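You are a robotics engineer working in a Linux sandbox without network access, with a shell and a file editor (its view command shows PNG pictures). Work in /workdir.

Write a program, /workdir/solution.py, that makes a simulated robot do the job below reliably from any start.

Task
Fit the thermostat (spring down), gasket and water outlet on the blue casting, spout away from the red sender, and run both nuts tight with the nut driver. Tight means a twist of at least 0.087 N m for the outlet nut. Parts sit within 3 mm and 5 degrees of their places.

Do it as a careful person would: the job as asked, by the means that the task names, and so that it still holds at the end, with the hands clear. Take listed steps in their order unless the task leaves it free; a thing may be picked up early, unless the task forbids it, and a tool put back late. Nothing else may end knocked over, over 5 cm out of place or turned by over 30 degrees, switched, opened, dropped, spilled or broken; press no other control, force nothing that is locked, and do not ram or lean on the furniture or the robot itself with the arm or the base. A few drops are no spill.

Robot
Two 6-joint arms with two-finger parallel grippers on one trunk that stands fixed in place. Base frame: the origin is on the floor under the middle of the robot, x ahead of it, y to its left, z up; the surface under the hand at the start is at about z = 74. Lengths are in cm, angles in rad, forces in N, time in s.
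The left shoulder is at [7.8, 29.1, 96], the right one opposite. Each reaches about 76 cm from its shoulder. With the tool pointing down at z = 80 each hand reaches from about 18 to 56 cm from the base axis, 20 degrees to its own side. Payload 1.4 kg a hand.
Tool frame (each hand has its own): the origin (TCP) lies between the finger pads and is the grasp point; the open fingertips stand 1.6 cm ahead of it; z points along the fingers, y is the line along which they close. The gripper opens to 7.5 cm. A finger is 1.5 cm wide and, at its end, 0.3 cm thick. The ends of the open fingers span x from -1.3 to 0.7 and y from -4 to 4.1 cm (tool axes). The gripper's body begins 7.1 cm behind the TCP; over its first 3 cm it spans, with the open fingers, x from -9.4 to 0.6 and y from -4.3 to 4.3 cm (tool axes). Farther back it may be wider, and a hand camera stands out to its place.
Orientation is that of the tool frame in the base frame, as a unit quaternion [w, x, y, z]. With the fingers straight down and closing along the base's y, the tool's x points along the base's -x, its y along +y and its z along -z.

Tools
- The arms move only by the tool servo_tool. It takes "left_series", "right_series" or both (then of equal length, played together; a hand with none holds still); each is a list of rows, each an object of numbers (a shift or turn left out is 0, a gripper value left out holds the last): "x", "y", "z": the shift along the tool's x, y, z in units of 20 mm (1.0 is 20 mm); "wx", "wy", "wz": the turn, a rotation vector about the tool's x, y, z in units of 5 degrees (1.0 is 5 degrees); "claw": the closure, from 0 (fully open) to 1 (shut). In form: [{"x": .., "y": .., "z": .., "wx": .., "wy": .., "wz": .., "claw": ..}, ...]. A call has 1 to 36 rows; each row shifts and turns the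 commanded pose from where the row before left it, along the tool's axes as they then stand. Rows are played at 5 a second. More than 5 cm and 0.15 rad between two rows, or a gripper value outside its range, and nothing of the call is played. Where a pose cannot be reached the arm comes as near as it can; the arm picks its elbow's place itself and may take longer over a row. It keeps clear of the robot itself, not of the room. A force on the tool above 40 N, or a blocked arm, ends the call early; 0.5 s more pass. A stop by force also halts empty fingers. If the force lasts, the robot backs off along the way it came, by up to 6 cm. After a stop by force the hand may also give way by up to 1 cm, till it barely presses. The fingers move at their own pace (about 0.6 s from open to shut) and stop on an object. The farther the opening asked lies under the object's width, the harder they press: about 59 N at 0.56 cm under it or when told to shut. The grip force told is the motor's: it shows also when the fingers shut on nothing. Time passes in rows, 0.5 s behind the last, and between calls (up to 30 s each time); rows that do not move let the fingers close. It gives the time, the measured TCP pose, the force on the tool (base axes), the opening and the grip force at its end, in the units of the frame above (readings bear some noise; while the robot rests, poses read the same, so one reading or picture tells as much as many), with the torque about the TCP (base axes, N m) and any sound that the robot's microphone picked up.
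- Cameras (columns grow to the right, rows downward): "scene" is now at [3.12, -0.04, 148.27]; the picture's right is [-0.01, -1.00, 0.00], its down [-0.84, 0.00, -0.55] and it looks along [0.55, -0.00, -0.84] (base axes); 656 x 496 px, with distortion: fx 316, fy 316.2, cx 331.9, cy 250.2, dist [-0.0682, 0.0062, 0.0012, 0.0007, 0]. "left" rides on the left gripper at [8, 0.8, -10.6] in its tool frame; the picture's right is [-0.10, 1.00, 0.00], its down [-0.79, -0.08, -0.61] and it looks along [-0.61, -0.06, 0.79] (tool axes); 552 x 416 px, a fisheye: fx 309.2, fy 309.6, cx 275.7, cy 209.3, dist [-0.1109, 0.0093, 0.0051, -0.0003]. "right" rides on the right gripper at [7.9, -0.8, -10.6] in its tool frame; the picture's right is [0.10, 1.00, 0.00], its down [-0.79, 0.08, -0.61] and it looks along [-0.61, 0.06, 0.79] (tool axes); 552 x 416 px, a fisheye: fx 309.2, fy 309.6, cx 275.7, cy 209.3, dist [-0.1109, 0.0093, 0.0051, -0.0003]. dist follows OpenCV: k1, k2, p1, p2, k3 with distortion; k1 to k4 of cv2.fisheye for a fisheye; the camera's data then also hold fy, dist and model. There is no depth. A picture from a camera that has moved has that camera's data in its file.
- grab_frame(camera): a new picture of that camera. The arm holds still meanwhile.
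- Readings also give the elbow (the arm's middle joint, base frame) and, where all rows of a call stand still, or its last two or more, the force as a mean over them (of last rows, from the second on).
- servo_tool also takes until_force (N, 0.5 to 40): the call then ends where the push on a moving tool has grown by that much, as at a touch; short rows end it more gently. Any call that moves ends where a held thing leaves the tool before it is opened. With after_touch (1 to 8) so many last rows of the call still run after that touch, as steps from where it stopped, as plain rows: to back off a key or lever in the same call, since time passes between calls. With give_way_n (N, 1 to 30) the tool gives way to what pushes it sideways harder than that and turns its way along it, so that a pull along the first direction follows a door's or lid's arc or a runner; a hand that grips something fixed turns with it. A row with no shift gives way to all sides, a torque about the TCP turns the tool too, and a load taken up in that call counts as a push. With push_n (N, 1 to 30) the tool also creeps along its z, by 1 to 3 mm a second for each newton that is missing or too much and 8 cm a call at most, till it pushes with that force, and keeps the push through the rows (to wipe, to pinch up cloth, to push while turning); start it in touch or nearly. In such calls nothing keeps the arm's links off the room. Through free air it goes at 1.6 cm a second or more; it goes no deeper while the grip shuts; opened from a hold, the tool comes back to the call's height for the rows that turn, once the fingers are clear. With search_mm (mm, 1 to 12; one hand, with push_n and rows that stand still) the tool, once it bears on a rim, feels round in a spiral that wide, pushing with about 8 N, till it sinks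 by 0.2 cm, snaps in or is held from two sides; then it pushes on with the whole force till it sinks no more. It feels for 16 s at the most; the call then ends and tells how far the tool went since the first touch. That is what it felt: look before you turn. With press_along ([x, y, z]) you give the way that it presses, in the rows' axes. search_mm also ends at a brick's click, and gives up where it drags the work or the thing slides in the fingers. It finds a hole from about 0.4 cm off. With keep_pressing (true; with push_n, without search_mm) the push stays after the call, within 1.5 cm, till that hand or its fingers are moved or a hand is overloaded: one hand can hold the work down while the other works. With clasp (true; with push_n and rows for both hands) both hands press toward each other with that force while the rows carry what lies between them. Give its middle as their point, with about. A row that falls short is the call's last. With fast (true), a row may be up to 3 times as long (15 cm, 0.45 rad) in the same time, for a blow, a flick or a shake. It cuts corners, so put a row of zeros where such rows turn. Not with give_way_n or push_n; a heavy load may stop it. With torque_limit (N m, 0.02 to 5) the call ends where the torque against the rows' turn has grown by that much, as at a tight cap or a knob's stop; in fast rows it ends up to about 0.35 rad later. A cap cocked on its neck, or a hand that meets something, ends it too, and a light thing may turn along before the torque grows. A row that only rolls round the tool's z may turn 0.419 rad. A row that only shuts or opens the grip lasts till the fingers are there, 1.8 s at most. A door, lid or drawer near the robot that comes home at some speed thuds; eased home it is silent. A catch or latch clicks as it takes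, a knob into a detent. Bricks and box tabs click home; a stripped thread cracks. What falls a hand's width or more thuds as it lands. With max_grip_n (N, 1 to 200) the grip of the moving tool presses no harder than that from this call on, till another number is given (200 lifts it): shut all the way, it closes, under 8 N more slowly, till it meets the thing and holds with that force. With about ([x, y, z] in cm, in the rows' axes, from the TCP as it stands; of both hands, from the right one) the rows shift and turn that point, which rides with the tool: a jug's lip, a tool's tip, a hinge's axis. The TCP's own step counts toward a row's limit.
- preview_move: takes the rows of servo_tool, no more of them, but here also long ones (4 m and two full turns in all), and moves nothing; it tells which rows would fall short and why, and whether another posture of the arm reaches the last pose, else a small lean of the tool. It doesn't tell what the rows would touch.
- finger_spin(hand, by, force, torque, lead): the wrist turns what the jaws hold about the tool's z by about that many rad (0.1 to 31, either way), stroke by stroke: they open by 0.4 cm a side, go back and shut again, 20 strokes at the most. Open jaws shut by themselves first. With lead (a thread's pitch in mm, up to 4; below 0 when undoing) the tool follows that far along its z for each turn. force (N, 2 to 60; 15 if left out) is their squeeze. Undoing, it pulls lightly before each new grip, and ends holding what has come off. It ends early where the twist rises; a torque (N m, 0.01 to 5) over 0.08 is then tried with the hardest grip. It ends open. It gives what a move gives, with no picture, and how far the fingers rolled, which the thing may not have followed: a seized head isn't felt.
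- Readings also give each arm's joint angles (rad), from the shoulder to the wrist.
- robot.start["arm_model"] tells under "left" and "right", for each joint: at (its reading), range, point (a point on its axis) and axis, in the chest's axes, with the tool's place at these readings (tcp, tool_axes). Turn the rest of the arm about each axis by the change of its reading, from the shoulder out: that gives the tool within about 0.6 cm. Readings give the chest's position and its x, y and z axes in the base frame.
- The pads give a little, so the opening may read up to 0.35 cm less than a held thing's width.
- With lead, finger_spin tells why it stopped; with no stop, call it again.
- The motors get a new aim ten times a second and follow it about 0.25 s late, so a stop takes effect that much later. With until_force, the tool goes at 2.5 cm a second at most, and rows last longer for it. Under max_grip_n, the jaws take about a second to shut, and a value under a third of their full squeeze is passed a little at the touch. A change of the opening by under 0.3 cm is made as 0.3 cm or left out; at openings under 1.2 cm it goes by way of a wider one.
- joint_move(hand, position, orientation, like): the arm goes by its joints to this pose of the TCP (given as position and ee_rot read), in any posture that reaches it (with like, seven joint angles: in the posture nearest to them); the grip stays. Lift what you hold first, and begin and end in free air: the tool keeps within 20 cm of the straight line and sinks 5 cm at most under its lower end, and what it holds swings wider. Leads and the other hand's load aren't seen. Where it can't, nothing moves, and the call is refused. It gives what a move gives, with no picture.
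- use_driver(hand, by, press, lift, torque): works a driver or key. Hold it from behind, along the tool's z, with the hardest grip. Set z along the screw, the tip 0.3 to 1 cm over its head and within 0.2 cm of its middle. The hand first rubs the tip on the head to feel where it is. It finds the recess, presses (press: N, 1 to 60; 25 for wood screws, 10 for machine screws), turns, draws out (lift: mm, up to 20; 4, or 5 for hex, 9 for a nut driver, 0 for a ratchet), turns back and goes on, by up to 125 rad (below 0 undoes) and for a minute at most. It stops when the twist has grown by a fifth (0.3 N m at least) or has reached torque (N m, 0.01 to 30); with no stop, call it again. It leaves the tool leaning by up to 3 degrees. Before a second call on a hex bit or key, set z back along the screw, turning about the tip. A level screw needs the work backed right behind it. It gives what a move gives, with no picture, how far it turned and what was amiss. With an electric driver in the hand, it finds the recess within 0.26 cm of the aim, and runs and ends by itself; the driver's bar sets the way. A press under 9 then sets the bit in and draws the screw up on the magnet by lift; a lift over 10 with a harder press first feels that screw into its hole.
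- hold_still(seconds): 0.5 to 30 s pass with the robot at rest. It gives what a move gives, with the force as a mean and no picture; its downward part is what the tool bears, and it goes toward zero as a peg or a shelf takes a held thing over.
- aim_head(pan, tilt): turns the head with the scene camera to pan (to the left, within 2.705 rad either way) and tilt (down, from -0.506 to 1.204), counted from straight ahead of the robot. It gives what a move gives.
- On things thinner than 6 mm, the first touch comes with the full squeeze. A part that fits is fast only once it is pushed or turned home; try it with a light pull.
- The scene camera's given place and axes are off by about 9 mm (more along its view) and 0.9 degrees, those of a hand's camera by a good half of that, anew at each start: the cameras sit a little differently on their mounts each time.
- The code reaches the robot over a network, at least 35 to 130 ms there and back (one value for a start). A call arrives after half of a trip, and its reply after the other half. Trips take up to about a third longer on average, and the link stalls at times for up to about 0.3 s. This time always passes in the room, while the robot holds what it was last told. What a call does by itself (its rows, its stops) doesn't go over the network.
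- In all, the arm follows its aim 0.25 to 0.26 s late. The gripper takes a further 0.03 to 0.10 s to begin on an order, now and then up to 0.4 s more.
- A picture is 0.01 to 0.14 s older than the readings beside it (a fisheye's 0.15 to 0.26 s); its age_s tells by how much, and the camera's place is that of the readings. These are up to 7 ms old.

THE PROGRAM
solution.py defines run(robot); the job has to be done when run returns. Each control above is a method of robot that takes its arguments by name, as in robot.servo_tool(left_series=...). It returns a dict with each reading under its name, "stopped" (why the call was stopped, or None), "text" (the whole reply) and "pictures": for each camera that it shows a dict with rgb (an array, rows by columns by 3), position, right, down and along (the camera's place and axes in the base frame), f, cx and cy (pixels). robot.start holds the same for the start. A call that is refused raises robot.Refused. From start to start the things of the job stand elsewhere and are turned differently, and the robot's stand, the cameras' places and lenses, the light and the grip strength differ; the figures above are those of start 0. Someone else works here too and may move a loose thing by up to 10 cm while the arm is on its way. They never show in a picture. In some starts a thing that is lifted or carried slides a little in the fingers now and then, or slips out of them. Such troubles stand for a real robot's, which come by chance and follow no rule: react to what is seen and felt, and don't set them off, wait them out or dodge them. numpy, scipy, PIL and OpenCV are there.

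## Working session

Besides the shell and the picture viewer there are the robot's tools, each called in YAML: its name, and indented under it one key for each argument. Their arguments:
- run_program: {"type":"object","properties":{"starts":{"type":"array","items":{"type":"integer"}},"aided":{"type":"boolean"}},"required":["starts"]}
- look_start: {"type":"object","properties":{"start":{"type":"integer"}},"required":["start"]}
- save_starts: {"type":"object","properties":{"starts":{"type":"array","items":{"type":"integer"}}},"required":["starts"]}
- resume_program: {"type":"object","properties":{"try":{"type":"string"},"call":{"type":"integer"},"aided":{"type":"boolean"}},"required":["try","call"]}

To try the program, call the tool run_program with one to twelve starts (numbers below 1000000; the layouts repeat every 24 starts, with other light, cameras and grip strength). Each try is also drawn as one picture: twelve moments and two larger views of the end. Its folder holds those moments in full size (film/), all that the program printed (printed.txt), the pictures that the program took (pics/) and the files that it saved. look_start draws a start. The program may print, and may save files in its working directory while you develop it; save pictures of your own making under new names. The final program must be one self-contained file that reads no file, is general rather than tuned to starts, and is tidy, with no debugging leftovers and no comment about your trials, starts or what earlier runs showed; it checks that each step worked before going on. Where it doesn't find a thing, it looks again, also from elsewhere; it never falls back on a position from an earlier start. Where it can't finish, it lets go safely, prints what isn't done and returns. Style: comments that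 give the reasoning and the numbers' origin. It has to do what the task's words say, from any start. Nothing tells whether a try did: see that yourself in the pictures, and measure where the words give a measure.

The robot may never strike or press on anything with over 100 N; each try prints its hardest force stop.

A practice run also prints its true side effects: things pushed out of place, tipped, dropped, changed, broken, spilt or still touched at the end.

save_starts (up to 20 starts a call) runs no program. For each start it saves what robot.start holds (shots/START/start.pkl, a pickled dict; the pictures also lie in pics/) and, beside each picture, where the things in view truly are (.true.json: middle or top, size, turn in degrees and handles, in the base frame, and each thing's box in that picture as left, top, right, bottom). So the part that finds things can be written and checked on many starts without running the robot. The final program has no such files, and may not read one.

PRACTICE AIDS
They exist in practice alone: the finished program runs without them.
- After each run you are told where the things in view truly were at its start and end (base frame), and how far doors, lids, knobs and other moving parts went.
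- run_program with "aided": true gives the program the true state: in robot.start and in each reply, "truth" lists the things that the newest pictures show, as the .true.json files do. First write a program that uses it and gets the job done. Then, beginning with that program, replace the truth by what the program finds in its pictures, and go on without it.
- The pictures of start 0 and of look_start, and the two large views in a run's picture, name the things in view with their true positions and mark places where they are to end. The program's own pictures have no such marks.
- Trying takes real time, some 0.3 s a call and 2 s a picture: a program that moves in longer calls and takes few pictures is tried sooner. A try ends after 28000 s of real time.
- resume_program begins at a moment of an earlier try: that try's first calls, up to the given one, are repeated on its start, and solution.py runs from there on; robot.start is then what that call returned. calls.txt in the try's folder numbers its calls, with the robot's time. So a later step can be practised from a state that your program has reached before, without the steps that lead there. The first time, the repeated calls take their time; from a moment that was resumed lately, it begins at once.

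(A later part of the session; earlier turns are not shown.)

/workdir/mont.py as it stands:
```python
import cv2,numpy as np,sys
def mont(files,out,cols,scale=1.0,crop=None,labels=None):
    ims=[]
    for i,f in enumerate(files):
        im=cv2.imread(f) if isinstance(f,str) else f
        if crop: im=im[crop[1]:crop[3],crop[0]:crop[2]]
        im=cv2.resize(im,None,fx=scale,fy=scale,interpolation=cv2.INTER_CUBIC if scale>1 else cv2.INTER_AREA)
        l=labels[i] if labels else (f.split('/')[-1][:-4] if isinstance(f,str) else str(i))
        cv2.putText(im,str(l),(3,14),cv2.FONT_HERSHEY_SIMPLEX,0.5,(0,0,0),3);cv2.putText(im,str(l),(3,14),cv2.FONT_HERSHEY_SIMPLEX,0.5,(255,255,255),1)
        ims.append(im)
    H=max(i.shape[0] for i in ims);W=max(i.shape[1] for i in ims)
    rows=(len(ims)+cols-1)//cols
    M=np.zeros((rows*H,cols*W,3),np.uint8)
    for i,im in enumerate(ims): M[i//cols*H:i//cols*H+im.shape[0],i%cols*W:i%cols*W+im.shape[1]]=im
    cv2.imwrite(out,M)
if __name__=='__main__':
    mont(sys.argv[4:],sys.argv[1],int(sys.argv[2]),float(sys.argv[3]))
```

```bash
cd /workdir && cat src/60_bench.py src/10_geometry.py; cat devtools.py
```

```text
# ---------------------------------------------------------------- the bench: where things are, and getting about

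# Places that the hand cameras are pointed at to see the whole bench; the later ones only when something is missing.
SURVEY = [(-9, 4), (-9, 21), (6, 6), (-9, -4), (-9, -21), (7, -16)]
OUTSKIRTS = [(10, -4), (8, 22), (8, -27), (-19, 12), (-19, -12), (-12, 34), (-12, -34)]
# Long moves stay above the tallest loose thing, since any of them may have been moved.
LOOSE_ZONE = Shape().solid(box((-30, 21), (-45, 45), (TABLE, 3.2)))


class Bench:
    """Both hands, where everything is, and moving among it."""

    def __init__(self, robot):
        self.robot = robot
        self.hands = [Hand(robot, 'left'), Hand(robot, 'right')]
        self.things = make_things()
        self.thermostat, self.gasket, self.outlet, self.driver, *self.nuts = self.things
        self.room = Shape()
        self.blind = 0        # pictures in a row that did not show the board in its place

    def other(self, hand):
        return self.hands[hand is self.hands[0]]

    def holder(self, thing):
        return next((hand for hand in self.hands if hand.held is thing), None)

    def loose(self, but=()):
        for hand in self.hands:
            if hand.held:
                hand.held.pose = hand.load
        return sum((t.shape.placed(t.pose) for t in self.things if t.pose is not None and not t.fitted and t not in but), Shape())

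    def scenery(self):
        """What stays put: the cameras find their own place by it."""
        fitted = [t.shape.placed(t.pose) for t in self.things if t.fitted]
        return sum(fitted, BOARD + (CASTING if fitted else BARE_CASTING))

    def all_but(self, *things):
        rest = [t.shape.placed(t.pose) for t in self.things if t.fitted and t not in things]
        return sum(rest, self.loose(things) + BOARD + CASTING)

    # -- finding things

    def find_board(self):
        """Find the board by the blue casting in the head's picture, and start the arms' estimates from it."""
        for hand in self.hands:
            if hand.estimate.foot is None:
                hand.swing([hand.rest])
            else:
                self.park(hand)
        for pan, tilt in ((0, 1.0), (0.4, 0.9), (-0.4, 0.9), (0, 1.15)):
            self.robot.aim_head(pan=pan, tilt=tilt)
            view = View(self.robot.grab_frame(camera='scene')['pictures']['scene'])
            _, _, stats, middles = cv2.connectedComponentsWithStats((view.paint(BLUE, 2.0) > 0.5).astype(np.uint8))
            found = []
            for pixels, uv in zip(stats[1:, 4], middles[1:]):
                p = view.on_level(uv, FACE - 2.5)[0]
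                # From the head the casting covers about 150 square cm.
                if 40 < pixels * (np.linalg.norm(p - view.eye) / view.focal[0]) ** 2 < 400 and np.hypot(*p[:2]) < 80:
                    for yaw in (0, -0.3, 0.3):
                        guess = shift(p[0] + 1.5, p[1], FACE) @ turn(Z, yaw)
                        guess = guess @ screw(search_paint(self.scenery(), guess, [view], [2, 2, 0.3, 0.01, 0.01, 0.12])[0])
                        found.append(fit_edges(self.scenery(), guess, [view], [1, 1, 1, 0.02, 0.02, 0.03], widest=3))
            best = max(found, key=lambda fit: fit.merit, default=None)
            if best and best.merit > 0.5:
                break
        else:
            raise Failed('the blue casting was not found')
        # The head's view is least sure along its own direction, so slide along that to the known height.
        place = view.on_level(view.pixels(best.pose[:3, 3]), FACE)[0]
        board = frame((place + [*best.pose[:2, 3], FACE]) / 2) @ turn(Z, yaw_of(best.pose))
        for hand in self.hands:
            hand.estimate.place(board)
        self.blind = 0
        # The table, the instruction leaflet behind the board, and the robot's own beam.
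        self.room = Shape().solid(box((-60, 60), (-90, 90), (TABLE - 9, TABLE))).solid(box((20.7, 40), (-23, 23), (TABLE, 25)))
        self.room += Shape().solid(box((0, 17), (-45, 45), (74, 93))).placed(inv(board))

    def look(self, hand):
        view = hand.look(self.scenery(), self.loose())
        self.blind = 0 if view.fit else self.blind + view.strange
        if self.blind > 1:
            raise Failed('the board is not where it was')
        return view

    def look_at(self, hand, point, unlike=None):
        """Go to where a point shows 17 cm beyond the fingertips, if need be well away from an earlier view; take a picture."""
        towards = point - apply(hand.estimate.base(), hand.arm.root)
        aside, lean = (a.ravel() for a in np.meshgrid(degrees(-45, 46, 15), degrees(0, 61, 7.5)))
        poses = np.array([tool_pose(point, np.arctan2(towards[1], towards[0]) + a, b) @ shift(3, 0, -17)
                          for a, b in zip(aside, lean)])
        cost = self.costs(hand, poses, WIDEST, self.room + LOOSE_ZONE, 0) + aside ** 2 + 2 * lean ** 2
        if unlike:
            cost -= 0.15 * np.linalg.norm((poses @ hand.mount)[:, :3, 3] - unlike.eye, axis=1).clip(0, 14)
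        if np.isinf(cost.min()):
            return None
        self.go(hand, poses[cost.argmin()], WIDEST)
        return self.look(hand)

    def look_from_afar(self, point, unlike=None):
        """The same, with the nearer hand that can."""
        hands = sorted(self.hands, key=lambda hand: np.linalg.norm(apply(hand.estimate.base(), hand.arm.root) - point))
        return self.look_at(hands[0], point, unlike) or self.look_at(hands[1], point, unlike)

    def survey(self):
        views = [self.look_at(self.hands[y < 0], np.array([x, y, BOARD_TOP])) for x, y in SURVEY]
        for thing in (self.driver, self.gasket, self.thermostat, self.outlet, *self.nuts):
            self.spot(thing, [view for view in views if view and view.fit])

    def spot(self, thing, views):
        """Find a thing in new pictures, wherever it lies; says whether they show it."""
        others, taken, before = self.all_but(thing), self.loose([thing]), thing.pose
        # The casting's face and bolts are as grey as the outlet; otherwise only things of the same paint mislead.
        masked = others if thing.paint == GREY else taken + others.of_paint(thing.paint)
        guesses = sorted((g for view in views for g in thing.guesses(view, masked, others)), key=lambda g: -g[0])
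        guesses = [pose for score, pose in guesses if score > 0.1 and taken.clearance(apply(pose, thing.middle)) > 0]
        known = [g for g in (before, thing.home) if g is not None]
        if thing is self.driver and before is None:
            known += [thing.home @ turn(Z, a * DEG) for a in (-20, 20)]
        if thing is self.gasket and before is None:
            known.append(raised(thing.goal, STUD_TOP))
        if before is None and gap(thing.last, thing.goal)[0] < 6:
            known.append(frame(thing.goal[:3, 3]) @ turn(Z, yaw_of(thing.last) * (thing.slack[3] > 90)))
        fits = [fit_edges(thing.shape, g, views, spread(g, 0.1 + 0.15 * thing.size, 0.04, 0.01, 0.2), others, widest=4)
                for g in guesses[:10 if thing in self.nuts else 5] + known]

        def worth(fit):
            # Most things stand on the board or table, and most stay where they were.
            low = apply(fit.pose, thing.corners)[:, 2].min() < BOARD_TOP + 0.2
            stayed = before is not None and gap(fit.pose, before)[0] < 1.5
            return fit.merit + 0.03 * (abs(fit.pose[2, 2]) > 0.9) + 0.03 * low + 0.1 * stayed

        best = max(fits, default=None, key=worth)
        if best and not (thing is self.driver and tilt_of(best.pose) < 0.2) and (thing not in self.nuts or best.merit < 0.55):
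            # It may lean on something, so free its height and tilt where that fits clearly better.
            tries = [(best.pose, 1, 3)] + [(g, 2.5, 16) for g in [best.pose] + known if best.merit < 0.6]
            free = max((locate(thing.shape, g, views, spread(g, 0.1 * thing.size * k, 0.15 * k, 0.08 * k, 0.1 * k), others, draws=n)
                        for g, k, n in tries), key=worth)
            best = free if free.merit > max(best.merit + 0.06, 0.65) else best
        if best is None or best.merit < 0.55:
            thing.pose = None
            return False
        stayed = before is not None and gap(thing.like(best.pose, before), before)[1] < 0.6
        thing.pose = thing.last = thing.like(best.pose, before) if stayed else best.pose
        return True

    def find(self, thing):
        """Look for a lost thing from one place after another, beginning where it was."""
        near = thing.last[:3, 3]
        places = sorted(SURVEY + OUTSKIRTS, key=lambda p: np.linalg.norm(p - near[:2]))
        for point in [[*near[:2], min(near[2], 0)]] + [[*p, BOARD_TOP] for p in places]:
            view = self.look_from_afar(np.array(point))
            if view and view.fit and self.spot(thing, [view]):
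                # If it leans on something, one picture leaves its distance open.
                seen, second = thing.pose, self.look_from_afar(apply(thing.pose, thing.middle), view)
                if second and second.fit and not self.spot(thing, [view, second]):
                    thing.pose = seen
                return
        raise Failed(f'the {thing.name} was not found')

    # -- getting about

    def clearances(self, poses, balls, obstacles):
        return (obstacles.clearance(spread_out(np.asarray(poses), balls)) - balls[:, 3]).min(1)

    def travel(self, hand, target, opening=None):
        """Swing the arm to a pose, over whatever is in the way."""
        balls = hand_balls(max(hand.opening, opening or 0))
        if hand.held:
            balls = np.vstack([balls, np.c_[apply(hand.grip, hand.held.balls[:, :3]), hand.held.balls[:, 3]]])
        obstacles = self.all_but(hand.held) + self.room

        def above(pose, height):
            """Higher up the arm reaches less far, so draw back as well where needed."""
            back = unit((apply(hand.estimate.base(), hand.arm.root) - pose[:3, 3]) * [1, 1, 0])
            angles = hand.estimate.angles(np.array([frame(s * back + height * Z) @ pose for s in np.arange(0, height + 1)]))
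            good = np.flatnonzero(hand.arm.room(angles) > 0.01)
            return [angles[good[0]]] if height > 0.5 and len(good) else []

        goal = hand.estimate.angles(target)
        if hand.arm.room(goal) < 0:
            raise Failed(f'a pose is out of the {hand.side} arm\'s reach')
        ends = np.array([hand.pose, target])
        needed = min(1.5, self.clearances(ends, balls, obstacles).min() - 0.1)
        least = np.zeros(2)
        if gap(*ends)[0] > 9:
            least = np.maximum(0, LOOSE_ZONE.solids[0][3][:, 2].max() + 1 - (spread_out(ends, balls)[..., 2] - balls[:, 3]).min(1))
        heights = sorted(((a, b) for a in (0, 4, 9, 15) for b in (0, 4, 9, 15)), key=sum)
        for a, b in [*(least + heights), *heights]:
            way = above(hand.pose, a) + above(target, b) + [goal]
            path = np.vstack([np.linspace(a, b, int(2 + 50 * abs(a - b).max())) for a, b in zip([hand.q] + way, way)])
            if self.clearances([hand.estimate.tool(q) for q in path], balls, obstacles).min() >= needed:
                return hand.swing(way, opening)
        raise Failed(f'no free way for the {hand.side} arm')

    def park(self, hand):
        if abs(hand.q - hand.rest).max() > 0.1:
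            self.travel(hand, hand.estimate.tool(hand.rest))

    def go(self, hand, target, opening=None):
        self.park(self.other(hand))
        self.travel(hand, target, opening)

    def costs(self, hand, poses, opening, obstacles, hover=3.0):
        """How awkward each tool pose is, with the way down to it; infinite where it can't be had."""
        shape, poses = poses.shape[:-2], poses.reshape(-1, 4, 4)
        cost = np.zeros(len(poses))
        for height in (0, hover):
            q = hand.estimate.angles(raised(poses, height))
            # A nearly straight elbow makes the hand's place uncertain.
            cost += np.where(hand.arm.room(q) > 0.06, 2 * np.maximum(0, 1.0 - q[:, 2] - hand.arm.bend) ** 2
                             + 0.03 * q[:, 5] ** 2 + 0.05 * q[:, 4] ** 2, np.inf)
        # Fingers that point upward or along the table are never of use.
        good = np.flatnonzero(np.isfinite(cost) & (poses[:, 2, 2] < -0.15))
        free = np.full(len(poses), -1.0)
        if len(good):
            poses, back = np.unique(poses[good].round(3), axis=0, return_inverse=True)
            balls = hand_balls(opening)
            free[good] = np.minimum(*[self.clearances(raised(poses, h), balls, obstacles) for h in (0.35, hover)])[back.ravel()]
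        return (cost + np.where(free > 0.1, 2 * np.maximum(0, 0.45 - free), np.inf)).reshape(shape)
from functools import cached_property
from itertools import product

import cv2
import numpy as np
from scipy.spatial import ConvexHull
from scipy.spatial.transform import Rotation

DEG = np.pi / 180
X, Y, Z = np.eye(3)


class Failed(Exception):
    """A step could not be done."""


# ---------------------------------------------------------------- poses (4 x 4 matrices, cm)

def unit(v):
    v = np.asarray(v, float)
    return v / (np.linalg.norm(v, axis=-1, keepdims=True) + 1e-12)


def frame(p=(0, 0, 0), rot=None):
    t = np.eye(4)
    t[:3, 3] = p
    if rot is not None:
        t[:3, :3] = rot
    return t


def shift(x, y, z):
    return frame((x, y, z))


def turn(axis, angle=1.0):
    return frame(rot=cv2.Rodrigues(np.asarray(axis, float) * angle)[0])


def rotvec(t):
    return Rotation.from_matrix(t[:3, :3]).as_rotvec()


def inv(t):
    return frame(-t[:3, :3].T @ t[:3, 3], t[:3, :3].T)


def apply(t, points):
    return np.asarray(points, float) @ t[:3, :3].T + t[:3, 3]


def screw(v):
    """The pose that shifts by v[:3] and turns by the rotation vector v[3:]."""
    return frame(v[:3], cv2.Rodrigues(np.asarray(v[3:], float))[0])


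def unscrew(t):
    return np.r_[t[:3, 3], rotvec(t)]


def about(point, t):
    """The motion t, taken about a point instead of the origin."""
    return frame(point) @ t @ frame(-np.asarray(point, float))


def blend(a, b, s):
    return frame(a[:3, 3] + s * (b[:3, 3] - a[:3, 3]), (a @ turn(rotvec(inv(a) @ b), s))[:3, :3])


def gap(a, b):
    """Distance and angle between two poses."""
    return np.linalg.norm(a[:3, 3] - b[:3, 3]), np.linalg.norm(rotvec(inv(a) @ b))


def wrap(angle, period=2 * np.pi):
    return (angle + period / 2) % period - period / 2


def yaw_of(t):
    return np.arctan2(t[1, 0] - t[0, 1], t[0, 0] + t[1, 1])


def tilt_of(t):
    return np.arccos(np.clip(t[2, 2], -1, 1))


DOWN = np.diag([-1.0, 1.0, -1.0, 1.0])


def tool_pose(point, heading, lean):
    """Fingers down at a point, then leaning so that they point along the heading; the jaws stay level."""
    return frame(point) @ turn(Z, heading) @ turn(Y, -lean) @ DOWN


class Linkage:
    """Closed-form kinematics of one arm. Its angles are: base yaw, shoulder, elbow, wrist pitch, wrist swing, roll."""

    def __init__(self, model, chest):
        used = [0, 1, 3, 4, 5, 6]
        at, limits = np.array(model['at'])[used], np.array(model['range'])[used]
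        points, axes = np.array(model['point'])[used], unit(np.array(model['axis'])[used])
        # Turn the model into the posture with the upper arm upright and the tool down; read the links off there.
        home = np.array([0, 0, 1, 1, 1, 0]) * np.pi / 2
        t = frame(chest)
        for i in range(6):
            step = about(points[i], turn(axes[i], home[i] - at[i]))
            points[i], axes[i] = apply(t, points[i]), t[:3, :3] @ axes[i]
            t = t @ step
        tcp = apply(t, model['tcp'])
        wrist = np.r_[points[5, :2], points[4, 2]]
        self.root = np.r_[points[0, :2], points[1, 2]]
        self.offset = points[1, 0] - points[0, 0]
        self.upper = points[2, 2] - points[1, 2]
        fore = points[3] - points[2]
        self.fore, self.bend = np.hypot(fore[0], fore[2]), np.arctan2(fore[0], fore[2])
        self.drop = points[3, 2] - wrist[2]
        self.wrist = (wrist - tcp) * [-1, 0, -1]
        signs = np.sign((axes * [Z, Y, Y, Y, X, Z]).sum(1))
        self.limits = np.sort((limits - home[:, None]) * signs[:, None], axis=1)
        self.limits[2, 0] = max(self.limits[2, 0], 0.3 - self.bend)      # never a straight elbow

    def joints(self, q):
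        """Shoulder, elbow, forearm's end and wrist."""
        pitch = np.array([q[1], q[1] + q[2] + self.bend, q[1] + q[2] + q[3] + np.pi])
        links = np.array([self.upper, self.fore, self.drop])
        r = self.offset + np.r_[0, np.cumsum(links * np.sin(pitch))]
        return self.root + np.c_[r * np.cos(q[0]), r * np.sin(q[0]), np.r_[0, np.cumsum(links * np.cos(pitch))]]

    def forward(self, q):
        rot = (turn(Z, q[0]) @ turn(Y, q[1] + q[2] + q[3]) @ turn(X, q[4]) @ turn(Z, q[5]) @ DOWN)[:3, :3]
        return frame(self.joints(q)[3] - rot @ self.wrist, rot)

    def inverse(self, t):
        """Angles for one pose or a stack of them; nan where the arm is too short."""
        t = np.asarray(t)
        w = t[..., :3, :3] @ self.wrist + t[..., :3, 3] - self.root
        yaw = np.arctan2(w[..., 1], w[..., 0])
        c, s = np.cos(yaw)[..., None], np.sin(yaw)[..., None]
        m = t[..., :3, :3] * [-1, 1, -1]
        ahead, side, up = c * m[..., 0, :] + s * m[..., 1, :], c * m[..., 1, :] - s * m[..., 0, :], m[..., 2, :]
        pitch = np.arctan2(ahead[..., 2], up[..., 2])
        swing = -np.arcsin(np.clip(side[..., 2], -1, 1))
        roll = np.arctan2(side[..., 0], side[..., 1])
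        r = np.hypot(w[..., 0], w[..., 1]) - self.offset + self.drop * np.sin(pitch)
        h = w[..., 2] + self.drop * np.cos(pitch)
        with np.errstate(invalid='ignore'):
            knee = np.arccos((r * r + h * h - self.upper ** 2 - self.fore ** 2) / (2 * self.upper * self.fore))
        shoulder = np.arctan2(r, h) - np.arctan2(self.fore * np.sin(knee), self.upper + self.fore * np.cos(knee))
        elbow = knee - self.bend
        return np.stack([yaw, shoulder, elbow, pitch - shoulder - elbow, swing, roll], -1)

    def room(self, q):
        """How far (rad) the nearest joint is from its end; negative out of reach."""
        return np.nan_to_num(np.minimum(q - self.limits[:, 0], self.limits[:, 1] - q).min(-1), nan=-1.0)


# ---------------------------------------------------------------- DEV
import pickle, os, time
np.set_printoptions(precision=2, suppress=True, linewidth=170)
class Spy:
    def __init__(s, robot): s._r = robot; s.calls = 0; s.start = robot.start; s.truth = robot.start.get('truth'); s.Refused = robot.Refused; s.t = 0; s.tq = None
    def __getattr__(s, n):
        if n.startswith('_'): raise AttributeError(n)
        f = getattr(s._r, n)
        def g(**k):
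            r = f(**k); s.calls += 1
            if 'pictures' in r and r['pictures'] and r.get('truth'): s.truth = r['truth']
            s.t = r.get('time_s', s.t)
            if s.tq is not None and n == 'servo_tool': s.tq.append(r)
            if r.get('stopped'): log(f'[{s.calls}] STOPPED', r['stopped'])
            tail = r.get('text', '').split('head pan, tilt')[-1].split(']', 1)[-1].strip() if 'head pan, tilt' in r.get('text', '') else ''
            if n == 'servo_tool' and tail and 'mean' not in tail: log(f'[{s.calls}] TEXT', tail[:200])
            return r
        return g
class _P(pickle.Pickler):
    def persistent_id(s, o): return 'robot' if isinstance(o, Spy) else None
    def reducer_override(s, o):
        if isinstance(o, type) and o.__name__ in _MINE: return (eval, ('__import__("builtins")._cls["%s"]' % o.__name__,))
        return NotImplemented
_MINE = ('Hand', 'Bench', 'Thing', 'Shape', 'Estimate', 'Linkage', 'View', 'Fit', 'Job', 'Handling')
import builtins
builtins._cls = globals()
def dump(o, name):
    for h in getattr(o[0], 'hands', []): h.lens.rgb = np.broadcast_to(np.uint8(0), h.lens.rgb.shape)
    with open(name, 'wb') as f: _P(f).dump(o)
def undump(name, robot=None):
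    class U(pickle.Unpickler):
        def persistent_load(s, p): return robot
    return U(open(name, 'rb')).load()
def checkpoint(b, name):
    dump((b, b.robot.calls, getattr(b.robot, 'origin', None)), f'ck_{name}.pkl')
def resume(robot, path):
    b, robot.calls, robot.origin = undump(path, robot)
    for t, n in zip(b.things, make_things()):
        n.pose, n.fitted, n.tight = t.pose, t.fitted, t.tight; n.turned = getattr(t, 'turned', False); n.last = getattr(t, 'last', n.last); t.__dict__.update(n.__dict__)
    return b
def true(robot, name):
    return [(np.array(t['centre']) - robot.origin, t['yaw'], t['tilt']) for t in robot.truth if t['name'].endswith(name)]
def overlay(robot, v, items, name, centre=None, r=70):
    sc = 2 if centre is None else max(2, int(300 / r))
    im = cv2.resize((255 * (v.rgb[..., ::-1] / 255.) ** .75).astype(np.uint8), None, fx=sc, fy=sc, interpolation=cv2.INTER_CUBIC)
    for shape, t, others in items:
        e = v.edges_of(shape, t, others)
        if not len(e): continue
        uv, n = v.normals(e, t); o, s = v.steps(uv, n, e[:, 16], 2); ok = (s * np.exp(-.5 * (o / .7) ** 2)).max(1) > 0.2
        for u, k in zip(uv, ok): cv2.circle(im, tuple(int(a) for a in ((u + .5) * sc - .5) * 8), int(8 * max(.6, sc / 5)), (0, 255, 0) if k else (0, 0, 255), -1, cv2.LINE_AA, 3)
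    if centre is not None:
        c = (v.pixels(centre) * sc).astype(int); r = int(r * sc); im = cv2.copyMakeBorder(im, r, r, r, r, 0); c = np.clip(c, 0, np.array(im.shape[1::-1]) - 2 * r); im = im[c[1]:c[1] + 2 * r, c[0]:c[0] + 2 * r]
    cv2.imwrite(f'o_{robot.calls:03d}_{name}.png', im[::-1, ::-1] if v.fisheye else im)
def log(*a):
    with open('log.txt', 'a') as f: print(*a, file=f)
def truth_of(robot, t):
    if not robot.truth or getattr(robot, 'origin', None) is None: return ''
    n = {'thermostat': 'wax thermostat', 'outlet': 'water outlet', 'nut': 'outlet nut', 'nut driver': 'driver'}.get(t.name, t.name)
    c = true(robot, n)
    if not c: return ' true ?'
    if t.pose is not None: c = [min(c, key=lambda k: np.linalg.norm(k[0] - t.pose[:3, 3]))]
    return ' true ' + ' '.join('%s y%d t%d' % (k[0].round(1), wrap((k[1] + 90) * DEG) / DEG, k[2]) for k in c)
def ps(p): return 'None' if p is None else '%s y%.0f t%.1f' % (p[:3, 3], yaw_of(p) / DEG, tilt_of(p) / DEG)
_last = {}
def hook(cls, name, after=None, before=None):
    f = getattr(cls, name)
    def g(self, *a, **k):
        if before: before(self, *a, **k)
        t0 = time.process_time(); r = f(self, *a, **k); _last['cpu_' + name] = _last.get('cpu_' + name, 0) + time.process_time() - t0
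        if after: after(self, r, *a, **k)
        return r
    setattr(cls, name, g)
def instrument():
    global locate
    loc = locate
    def locate(*a, **k):
        f = loc(*a, **k); _last['fits'] = _last.get('fits', []) + [f]; return f
    def L(s, *a): log('[%d]' % s.robot.calls, *a)
    def looked(s, v, h):
        _last['view'] = v; _last['fits'] = []
        g = [t for t in s.robot.truth or [] if 'parts board' in t['name']]
        if not v.fit or v.fit.share < .6: L(s, '  POOR LOOK', h.side, v.fit and '%.2f %d' % (v.fit.share, v.fit.count))
        elif np.linalg.norm(h.pose[:3, 3] - _last['p'][:3, 3]) > .25: L(s, '  look jump', h.side, h.pose[:3, 3] - _last['p'][:3, 3], '%.2f' % v.fit.share)
    hook(Bench, 'look', looked, lambda s, h: _last.update(p=h.pose))
    def pic(s, t, tag):
        if t.pose is not None: overlay(s.robot, _last['view'], [(t.shape, t.pose, s.all_but(t))], tag + '_' + t.name.replace(' ', ''), t.pose[:3, 3], 40 if t.name == 'nut' else 140)
    def spotted(s, r, t, vs):
        L(s, ' spot', t.name, ps(t.pose), truth_of(s.robot, t))
        if len(vs) == 1: pic(s, t, 'spot')
    hook(Bench, 'spot', spotted)
    hook(Bench, 'find', None, lambda s, t: L(s, ' FIND', t.name))
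    def planned(s, r, t, *a, **k):
        h, g, p, fin = r; T = t.pose @ g; i = abs(t.grasps - g).sum((1, 2)).argmin()
        L(s, ' plan', t.name, h.side, 'pen %.1f lean %.0f' % (t.penalty[i], np.arccos(-T[2, 2]) / DEG), 'q', (h.estimate.angles(T) / DEG).round(), '->', (h.estimate.angles(p @ g) / DEG).round(), 'goal' if fin else 'STOP ' + ps(p))
    hook(Handling, 'plan', planned)
    hook(Handling, 'pick', lambda s, r, h, t, g: L(s, ' pick', t.name, r, h.opening))
    def seen(s, r, h, *a):
        s.loose(); L(s, '  held', ps(r), 'm', *['%.2f' % m for m in [f.merit for f in _last['fits'][:2]] + sorted(f.merit for f in _last['fits'][2:])[-1:]], 'dg', (inv(_last['g']) @ h.grip)[:3, 3], 'F', h.force, truth_of(s.robot, h.held)); pic(s, h.held, 'held')
    sh = Handling.see_held
    def see_held(s, h, *a):
        _last.update(g=h.grip)
        try: return sh(s, h, *a)
        finally:
            if h.held: seen(s, h.load, h)
    Handling.see_held = see_held
    hook(Handling, 'rub', lambda s, r, h, p, rad, f: L(s, ' rubbed', rad, f, ps(h.load)))
    hook(Handling, 'lift', lambda s, r, h, z: h.held is s.driver and L(s, ' lifted', ps(h.load), 'F', h.force))
    hook(Job, 'see_nut', lambda s, r, h, n, st: (L(s, ' see_nut', ps(n.pose), truth_of(s.robot, n)), pic(s, n, 'see')))
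    hook(Job, 'hook_in', lambda s, r, *a: L(s, ' hook_in', r))
    c = Job.check
    def check(s, h, t):
        try: c(s, h, t)
        finally: f = (_last['fits'] or [Fit(np.eye(4), 0, 0, 0, 0, 0)])[-1]; L(s, ' check', t.name, ps(f.pose), 'm %.2f' % f.merit, truth_of(s.robot, t)); pic(s, t, 'check')
    Job.check = check
    d = Job.drive
    def drive(s, h, end):
        s.robot.tq = []
        try: d(s, h, end)
        finally: L(s, ' drive', len(s.robot.tq), np.array([r[h.side + '_torque'][2] for r in s.robot.tq])[np.r_[0:4, -8:0] if len(s.robot.tq) > 8 else slice(None)], 'open', *np.percentile([r[h.side + '_opening'] for r in s.robot.tq], [0, 50, 100])); s.robot.tq = None
    Job.drive = drive
    def failed(s, *a): Exception.__init__(s, *a); log('  FAIL', *a)
    Failed.__init__ = failed
    hook(Bench, 'travel'); hook(Bench, 'costs')
import sys, traceback
def dev_run(robot, ck=None, first=0, last=99, prep=None):
    robot = Spy(robot); instrument(); t0 = time.time()
    if ck: job = resume(robot, ck)
    else:
        job = Job(robot); job.find_board()
        g = [t for t in robot.truth or [] if 'gasket' in t['name']]
        robot.origin = np.r_[np.array(g[0]['centre'][:2]) - [6.5, 22], 81] if g else None
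        job.survey()
    name = ''
    try:
        if prep: prep(job)
        for i, (name, step) in list(enumerate(job.steps()[1:]))[first:last]:
            checkpoint(job, str(i)); log('==', i, name, 'call', robot.calls, 't=%.0f' % robot.t, 'real %.0f' % (time.time() - t0))
            job.attempt(step)
        checkpoint(job, 'end')
        for h in job.hands * (last > 8): job.park(h)
        print('DONE')
    except Exception as e:
        log(traceback.format_exc()); print('FAILED', name, repr(e))
    log('real %.0f cpu %.0f' % (time.time() - t0, time.process_time()), {k: round(v) for k, v in _last.items() if k.startswith('cpu')})
    return job
```

```bash
cd /workdir && cat runs/052_start105/printed.txt; sed -n 105,165p runs/052_start105/calls.txt | cut -c1-220; ls runs/052_start105 | head -20
```

```text
Trying again, since the left arm was stopped: stopped in row 10 (left hand): the held thing left the tool; the commanded pose is now the measured one.
Trying again, since the right arm was stopped: stopped in row 8 (right hand): the held thing left the tool; the commanded pose is now the measured one.
Trying again, since the right arm was stopped: stopped in row 8 (right hand): the held thing left the tool; the commanded pose is now the measured one.
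Trying again, since the right arm was stopped: stopped in row 7 (right hand): the held thing left the tool; the commanded pose is now the measured one.
Trying again, since the outlet can't be made out in the hand.
Trying again, since the outlet can't be made out in the hand.
Trying again, since the outlet can't be made out in the hand.
Trying again, since the outlet can't be made out in the hand.
Trying again, since the outlet can't be made out in the hand.
Trying again, since the outlet can't be made out in the hand.
Stopping, since the outlet can't be made out in the hand. Not done: fitting the outlet, starting the left nut, starting the right nut, tightening the left nut, tightening the right nut, putting the nut driver back.
Trying again, since the outlet can't be made out in the hand.
Trying again, since the outlet can't be made out in the hand.
Trying again, since the outlet can't be made out in the hand.
Trying again, since the outlet can't be made out in the hand.
Trying again, since the outlet can't be made out in the hand.
Trying again, since the outlet can't be made out in the hand.
Trying again, since the outlet can't be made out in the hand.
Trying again, since the outlet can't be made out in the hand.
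Trying again, since the outlet can't be made out in the hand.
The hands are not both clear, since the outlet can't be made out in the hand.
105 233.0 s servo_tool
106 233.8 s joint_move
107 234.7 s joint_move
108 235.5 s joint_move
109 237.6 s servo_tool
110 240.0 s servo_tool
111 242.5 s servo_tool
112 242.6 s grab_frame
113 246.7 s servo_tool
114 246.8 s grab_frame
115 253.9 s servo_tool
116 254.0 s grab_frame
117 258.2 s servo_tool
118 258.3 s grab_frame
119 260.4 s servo_tool
120 261.5 s servo_tool
121 262.5 s servo_tool
122 263.6 s servo_tool
123 264.6 s servo_tool
124 266.5 s servo_tool
125 268.9 s servo_tool
126 269.8 s joint_move
127 270.6 s joint_move
128 271.5 s joint_move
129 273.3 s servo_tool
130 275.8 s servo_tool
131 278.3 s servo_tool
132 278.4 s grab_frame
133 282.1 s servo_tool
134 282.2 s grab_frame
135 288.5 s servo_tool
136 288.6 s grab_frame
137 292.1 s servo_tool
138 292.2 s grab_frame
139 294.3 s servo_tool
140 295.4 s servo_tool
141 296.4 s servo_tool
142 297.4 s servo_tool
143 298.5 s servo_tool
144 300.4 s servo_tool
145 302.5 s servo_tool
146 303.3 s joint_move
147 304.1 s joint_move
148 305.0 s joint_move
149 307.2 s servo_tool
150 312.3 s servo_tool
151 312.4 s grab_frame
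152 316.7 s joint_move
153 317.6 s joint_move
154 319.8 s servo_tool
155 321.5 s servo_tool
156 321.6 s grab_frame
157 325.5 s joint_move
158 326.3 s joint_move
159 328.6 s servo_tool
160 330.2 s servo_tool
161 330.4 s grab_frame
162 333.8 s joint_move
163 334.7 s joint_move
164 336.9 s servo_tool
165 338.6 s servo_tool
calls.txt
film
film.png
pics
printed.txt
solution.py
```

```bash
cd /workdir && cat runs/052_start109/printed.txt; sed -n 95,135p runs/052_start109/calls.txt | cut -c1-220; cat t_fd*.py | head -60; cat dev.py | head -50
```

```text
Trying again, since the left arm was stopped: stopped in row 11 (left hand): the held thing left the tool; the commanded pose is now the measured one.
Trying again, since the left arm was stopped: stopped in row 9 (left hand): the held thing left the tool; the commanded pose is now the measured one.
Trying again, since the outlet can't be reached as it lies.
Trying again, since the outlet can't be reached as it lies.
Trying again, since the outlet can't be reached as it lies.
Trying again, since the outlet can't be reached as it lies.
Trying again, since the outlet can't be reached as it lies.
Trying again, since the outlet can't be reached as it lies.
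Trying again, since the outlet can't be reached as it lies.
Trying again, since the outlet can't be reached as it lies.
Trying again, since the outlet can't be reached as it lies.
Stopping, since the outlet can't be reached as it lies. Not done: fitting the outlet, starting the left nut, starting the right nut, tightening the left nut, tightening the right nut, putting the nut driver back.
95 192.8 s servo_tool
96 192.9 s grab_frame
97 196.2 s servo_tool
98 196.3 s grab_frame
99 198.5 s servo_tool
100 199.6 s servo_tool
101 207.5 s servo_tool
102 208.3 s servo_tool
103 208.4 s grab_frame
104 217.2 s servo_tool
105 218.1 s servo_tool
106 219.1 s servo_tool
107 221.2 s servo_tool
108 223.8 s servo_tool
109 224.0 s grab_frame
110 230.9 s servo_tool
111 235.7 s servo_tool
112 235.8 s grab_frame
113 240.3 s servo_tool
114 240.4 s grab_frame
115 243.9 s servo_tool
116 244.0 s grab_frame
117 247.9 s servo_tool
118 248.0 s grab_frame
119 251.8 s servo_tool
120 251.9 s grab_frame
121 256.0 s servo_tool
122 256.1 s grab_frame
123 260.4 s servo_tool
124 260.5 s grab_frame
125 265.4 s servo_tool
126 265.5 s grab_frame
127 270.8 s joint_move
128 271.6 s joint_move
129 274.1 s servo_tool
130 275.3 s servo_tool
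131 275.4 s grab_frame
132 278.5 s servo_tool
133 278.6 s grab_frame
134 282.2 s servo_tool
135 282.4 s grab_frame
from dev import *
r='runs/033_start53'
job=undump(r+'/ck_5.pkl')[0]
d=job.driver; h=job.hands[0]; h.opening=7.5; d.pose=None; d.last=shift(1.5,4.2,3.8)
class R:
    def __init__(s,c): s.c=c
    def grab_frame(s,camera): return {'pictures':{camera:pic_of(r,s.c)[1]}}
ims=[]
ax=np.array([.88,.47,0]); ax=unit(ax*np.cos(15*DEG)-Z*np.sin(15*DEG))
T=frame(np.array([7.2,7.2,-3.0])-4.9*ax,np.c_[np.cross(unit(np.cross(Z,ax)),ax),unit(np.cross(Z,ax)),ax])
for c in (311,315,319,323):
    h.robot=R(c); v=job.look(h); d.pose=None; t0=time.time(); job.spot(d,[v]); print(c,ps(d.pose),apply(d.pose,[0,0,4.9]),time.time()-t0)
    o=job.all_but(d)
    f=max((locate(d.shape,T@turn(Z,a),[v],[.2,.2,.2,.05,.05,.2],o) for a in degrees(0,60,15)),key=lambda f:f.merit); print('  from true',ps(f.pose),apply(f.pose,[0,0,4.9]),f.merit, fit_edges(d.shape,d.pose,[v],[.02]*3+[.003]*3,o,widest=2).merit)
    cc=v.pixels(apply(T,[0,0,4.9]))
    ims+=[paint_on(v,[(d.shape,p)],crop=(cc,50),sc=4,others=o) for p in (d.pose,f.pose)]
mont(ims,'v/m.png',4)
d.pose=f.pose
tops = spun(frame(HOLDER), 10)
try: print(job.plan(d,np.stack([tops, raised(tops, -3)], 1)))
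except Failed as e: print(e)
from dev import *
run=sys.argv[1]
job=undump(run+'/ck_5.pkl')[0]
for t,n in zip(job.things,make_things()):
    n.pose,n.fitted=t.pose,t.fitted; t.__dict__.update(n.__dict__)
d=job.driver; rng=np.random.default_rng(0)
o=job.all_but(d); obst=o+job.room
def lie(c,az):
    # lowest resting pose over tilt for a centre (x,y) and an axis direction
    best=None
    pts=d.corners[::3]; pts=np.vstack([pts]+[ring(.43,z,6) for z in (2.5,3,3.5)]+[ring(1.5,z,6) for z in (6,7,8)])
    for tl in degrees(60,131,5):
        R=turn(Z,az)@turn(Y,tl)@turn(Z,-np.pi/2); P=apply(R,pts-[0,0,6.3])+[c[0],c[1],0]
        zs=np.arange(6,-7,-.1); cl=(obst.clearance(P[None]+zs[:,None,None]*Z,1.0).min(1)<-.02); z=zs[max(cl.argmax()-1,0)]
        if best is None or z<best[0]-.01+.02*(abs(tl-np.pi/2)<.01): best=(z,frame([c[0],c[1],z])@R@shift(0,0,-6.3))
    return best
n=0;bad=0
while n<int(sys.argv[2]):
    c=rng.normal(size=2)*[7,10]+[2,0]; 
    if c[0]>17: continue
    z,T=lie(c,rng.uniform(0,6.3))
    if z>-2.2: continue
    n+=1; poses=T@d.grasps
    tk=[np.isfinite(job.costs(h,poses,d.open,obst)).sum() for h in job.hands]
    rc=[np.isfinite(job.costs(h,poses,d.open,Shape().solid(box((90,91),(0,1),(0,1))))).sum() for h in job.hands]
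    if not sum(tk): bad+=1; print(c.round(1),'z %.1f az %.0f tilt %.0f'%(z,np.arctan2(T[1,2],T[0,2])/DEG,tilt_of(T)/DEG),tk,rc)
print(bad,n)
from dev import *
job=undump('runs/033_start53/ck_5.pkl')[0]
for t,n in zip(job.things,make_things()):
    n.pose,n.fitted=t.pose,t.fitted; t.__dict__.update(n.__dict__)
d=job.driver
ax=unit(np.array([7.2,6.84,-3.2])-[2.71,5.23,-2.09]); s=unit(np.cross(Z,ax))
T=frame([2.71,5.23,-2.09],np.c_[np.cross(s,ax),s,ax])
obst=job.all_but(d)+job.room
for a in (0,15,30):
    d.pose=T@turn(Z,a*DEG); poses=d.pose@d.grasps
    print([np.isfinite(job.costs(h,poses,d.open,obst)).sum() for h in job.hands],[np.isfinite(job.costs(h,poses,d.open,job.room)).sum() for h in job.hands])
    tops = spun(frame(HOLDER), 10); t0=time.time()
import glob,pickle,sys,time,json,os
for f in sorted(glob.glob('/workdir/src/[0-8]*.py')): exec(compile(open(f).read(),f,'exec'))
from mont import mont
np.set_printoptions(precision=3,suppress=True,linewidth=170)
def rd(r,h):
    q=r[h+'_ee_rot']; return frame(r[h+'_position'],Rotation.from_quat([q[1],q[2],q[3],q[0]]).as_matrix())
def paint_on(v,items,sc=2,crop=None,gam=0.8,flip=True,others=None):
    im=(255*(v.rgb[...,::-1]/255.)**gam).astype(np.uint8)
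    im=cv2.resize(im,None,fx=sc,fy=sc,interpolation=cv2.INTER_CUBIC)
    for shape,t in items:
        e=v.edges_of(shape,t,others)
        if not len(e): continue
        uv,n=v.normals(e,t); o,s=v.steps(uv,n,e[:,16],2); ok=(s*np.exp(-.5*(o/.7)**2)).max(1)>0.3
        for u,k in zip(uv,ok): cv2.circle(im,tuple(int(a) for a in ((u+.5)*sc-.5)*8),int(8*max(.6,sc/4)),(0,255,0) if k else (0,0,255),-1,cv2.LINE_AA,3)
    if crop is not None:
        c,r=crop; c=(np.array(c)*sc).astype(int); r=int(r*sc); im=cv2.copyMakeBorder(im,r,r,r,r,0); c=np.clip(c,0,np.array(im.shape[1::-1])-2*r); im=im[c[1]:c[1]+2*r,c[0]:c[0]+2*r]
    return im[::-1,::-1].copy() if flip and v.fisheye else im
exec(compile(open('/workdir/devtools.py').read(),'devtools','exec'))
def true_poses(truth,origin):
    out=[]
    for t in truth:
        c=np.array(t['centre'])-origin; yaw=(t['yaw']+90)*DEG; n=t['name']
        if 'wax' in n: out.append(('thermostat',frame(c+[0,0,.7]),t['tilt']))
        elif n=='water outlet': out.append(('outlet',frame(c-[0,0,3.7])@turn(Z,yaw)@shift(-1.15,0,0),t['tilt']))
        elif n=='outlet nut': out.append(('nut',frame(c)@turn(Z,yaw),t['tilt']))
        elif 'gasket' in n: out.append(('gasket',frame(c-[0,0,.1])@turn(Z,yaw),t['tilt']))
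        elif 'driver' in n: out.append(('nut driver',frame(c-[0,0,4.9])@turn(Z,yaw),t['tilt']))
    return out
def surveys(pat='runs/023_*'):
    for d in sorted(glob.glob(pat),key=lambda s:int(s.split('start')[1])):
        if os.path.exists(d+'/survey.pkl'):
            b,vs,tr,o=undump(d+'/survey.pkl')
            for v in vs: v.rgb=v.rgb.astype(np.float32)
            th={}
            for t in tr:
                for k in t: th[k['name'],tuple(k['centre'])]=k
            yield d.split('start')[1],b,vs,true_poses(th.values(),o)
def pic_of(run,call):
    calls=[int(l.split()[0]) for l in open(run+'/calls.txt') if 'grab_frame' in l]
    files=[f for f in sorted(glob.glob(run+'/pics/*.png'),key=lambda s:int(os.path.basename(s).split('_')[0])) if '/000_' not in f]
    f=files[calls.index(call)]; d=json.load(open(f[:-3]+'json')); d['rgb']=cv2.imread(f)[...,::-1].copy()
    return f.split('_')[-1][:-4],d
class Fake:
    calls=0
    def __init__(s,run): s.run=run
    def grab_frame(s,camera):
        side,d=pic_of(s.run,s.calls); assert side==camera; return {'pictures':{side:d}}
def relook(job,run,call,opening=None):
    fake=Fake(run); fake.calls=call; side,_=pic_of(run,call); h=job.hands[side=='right']; h.robot=fake
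    if opening is not None: h.opening=opening
```

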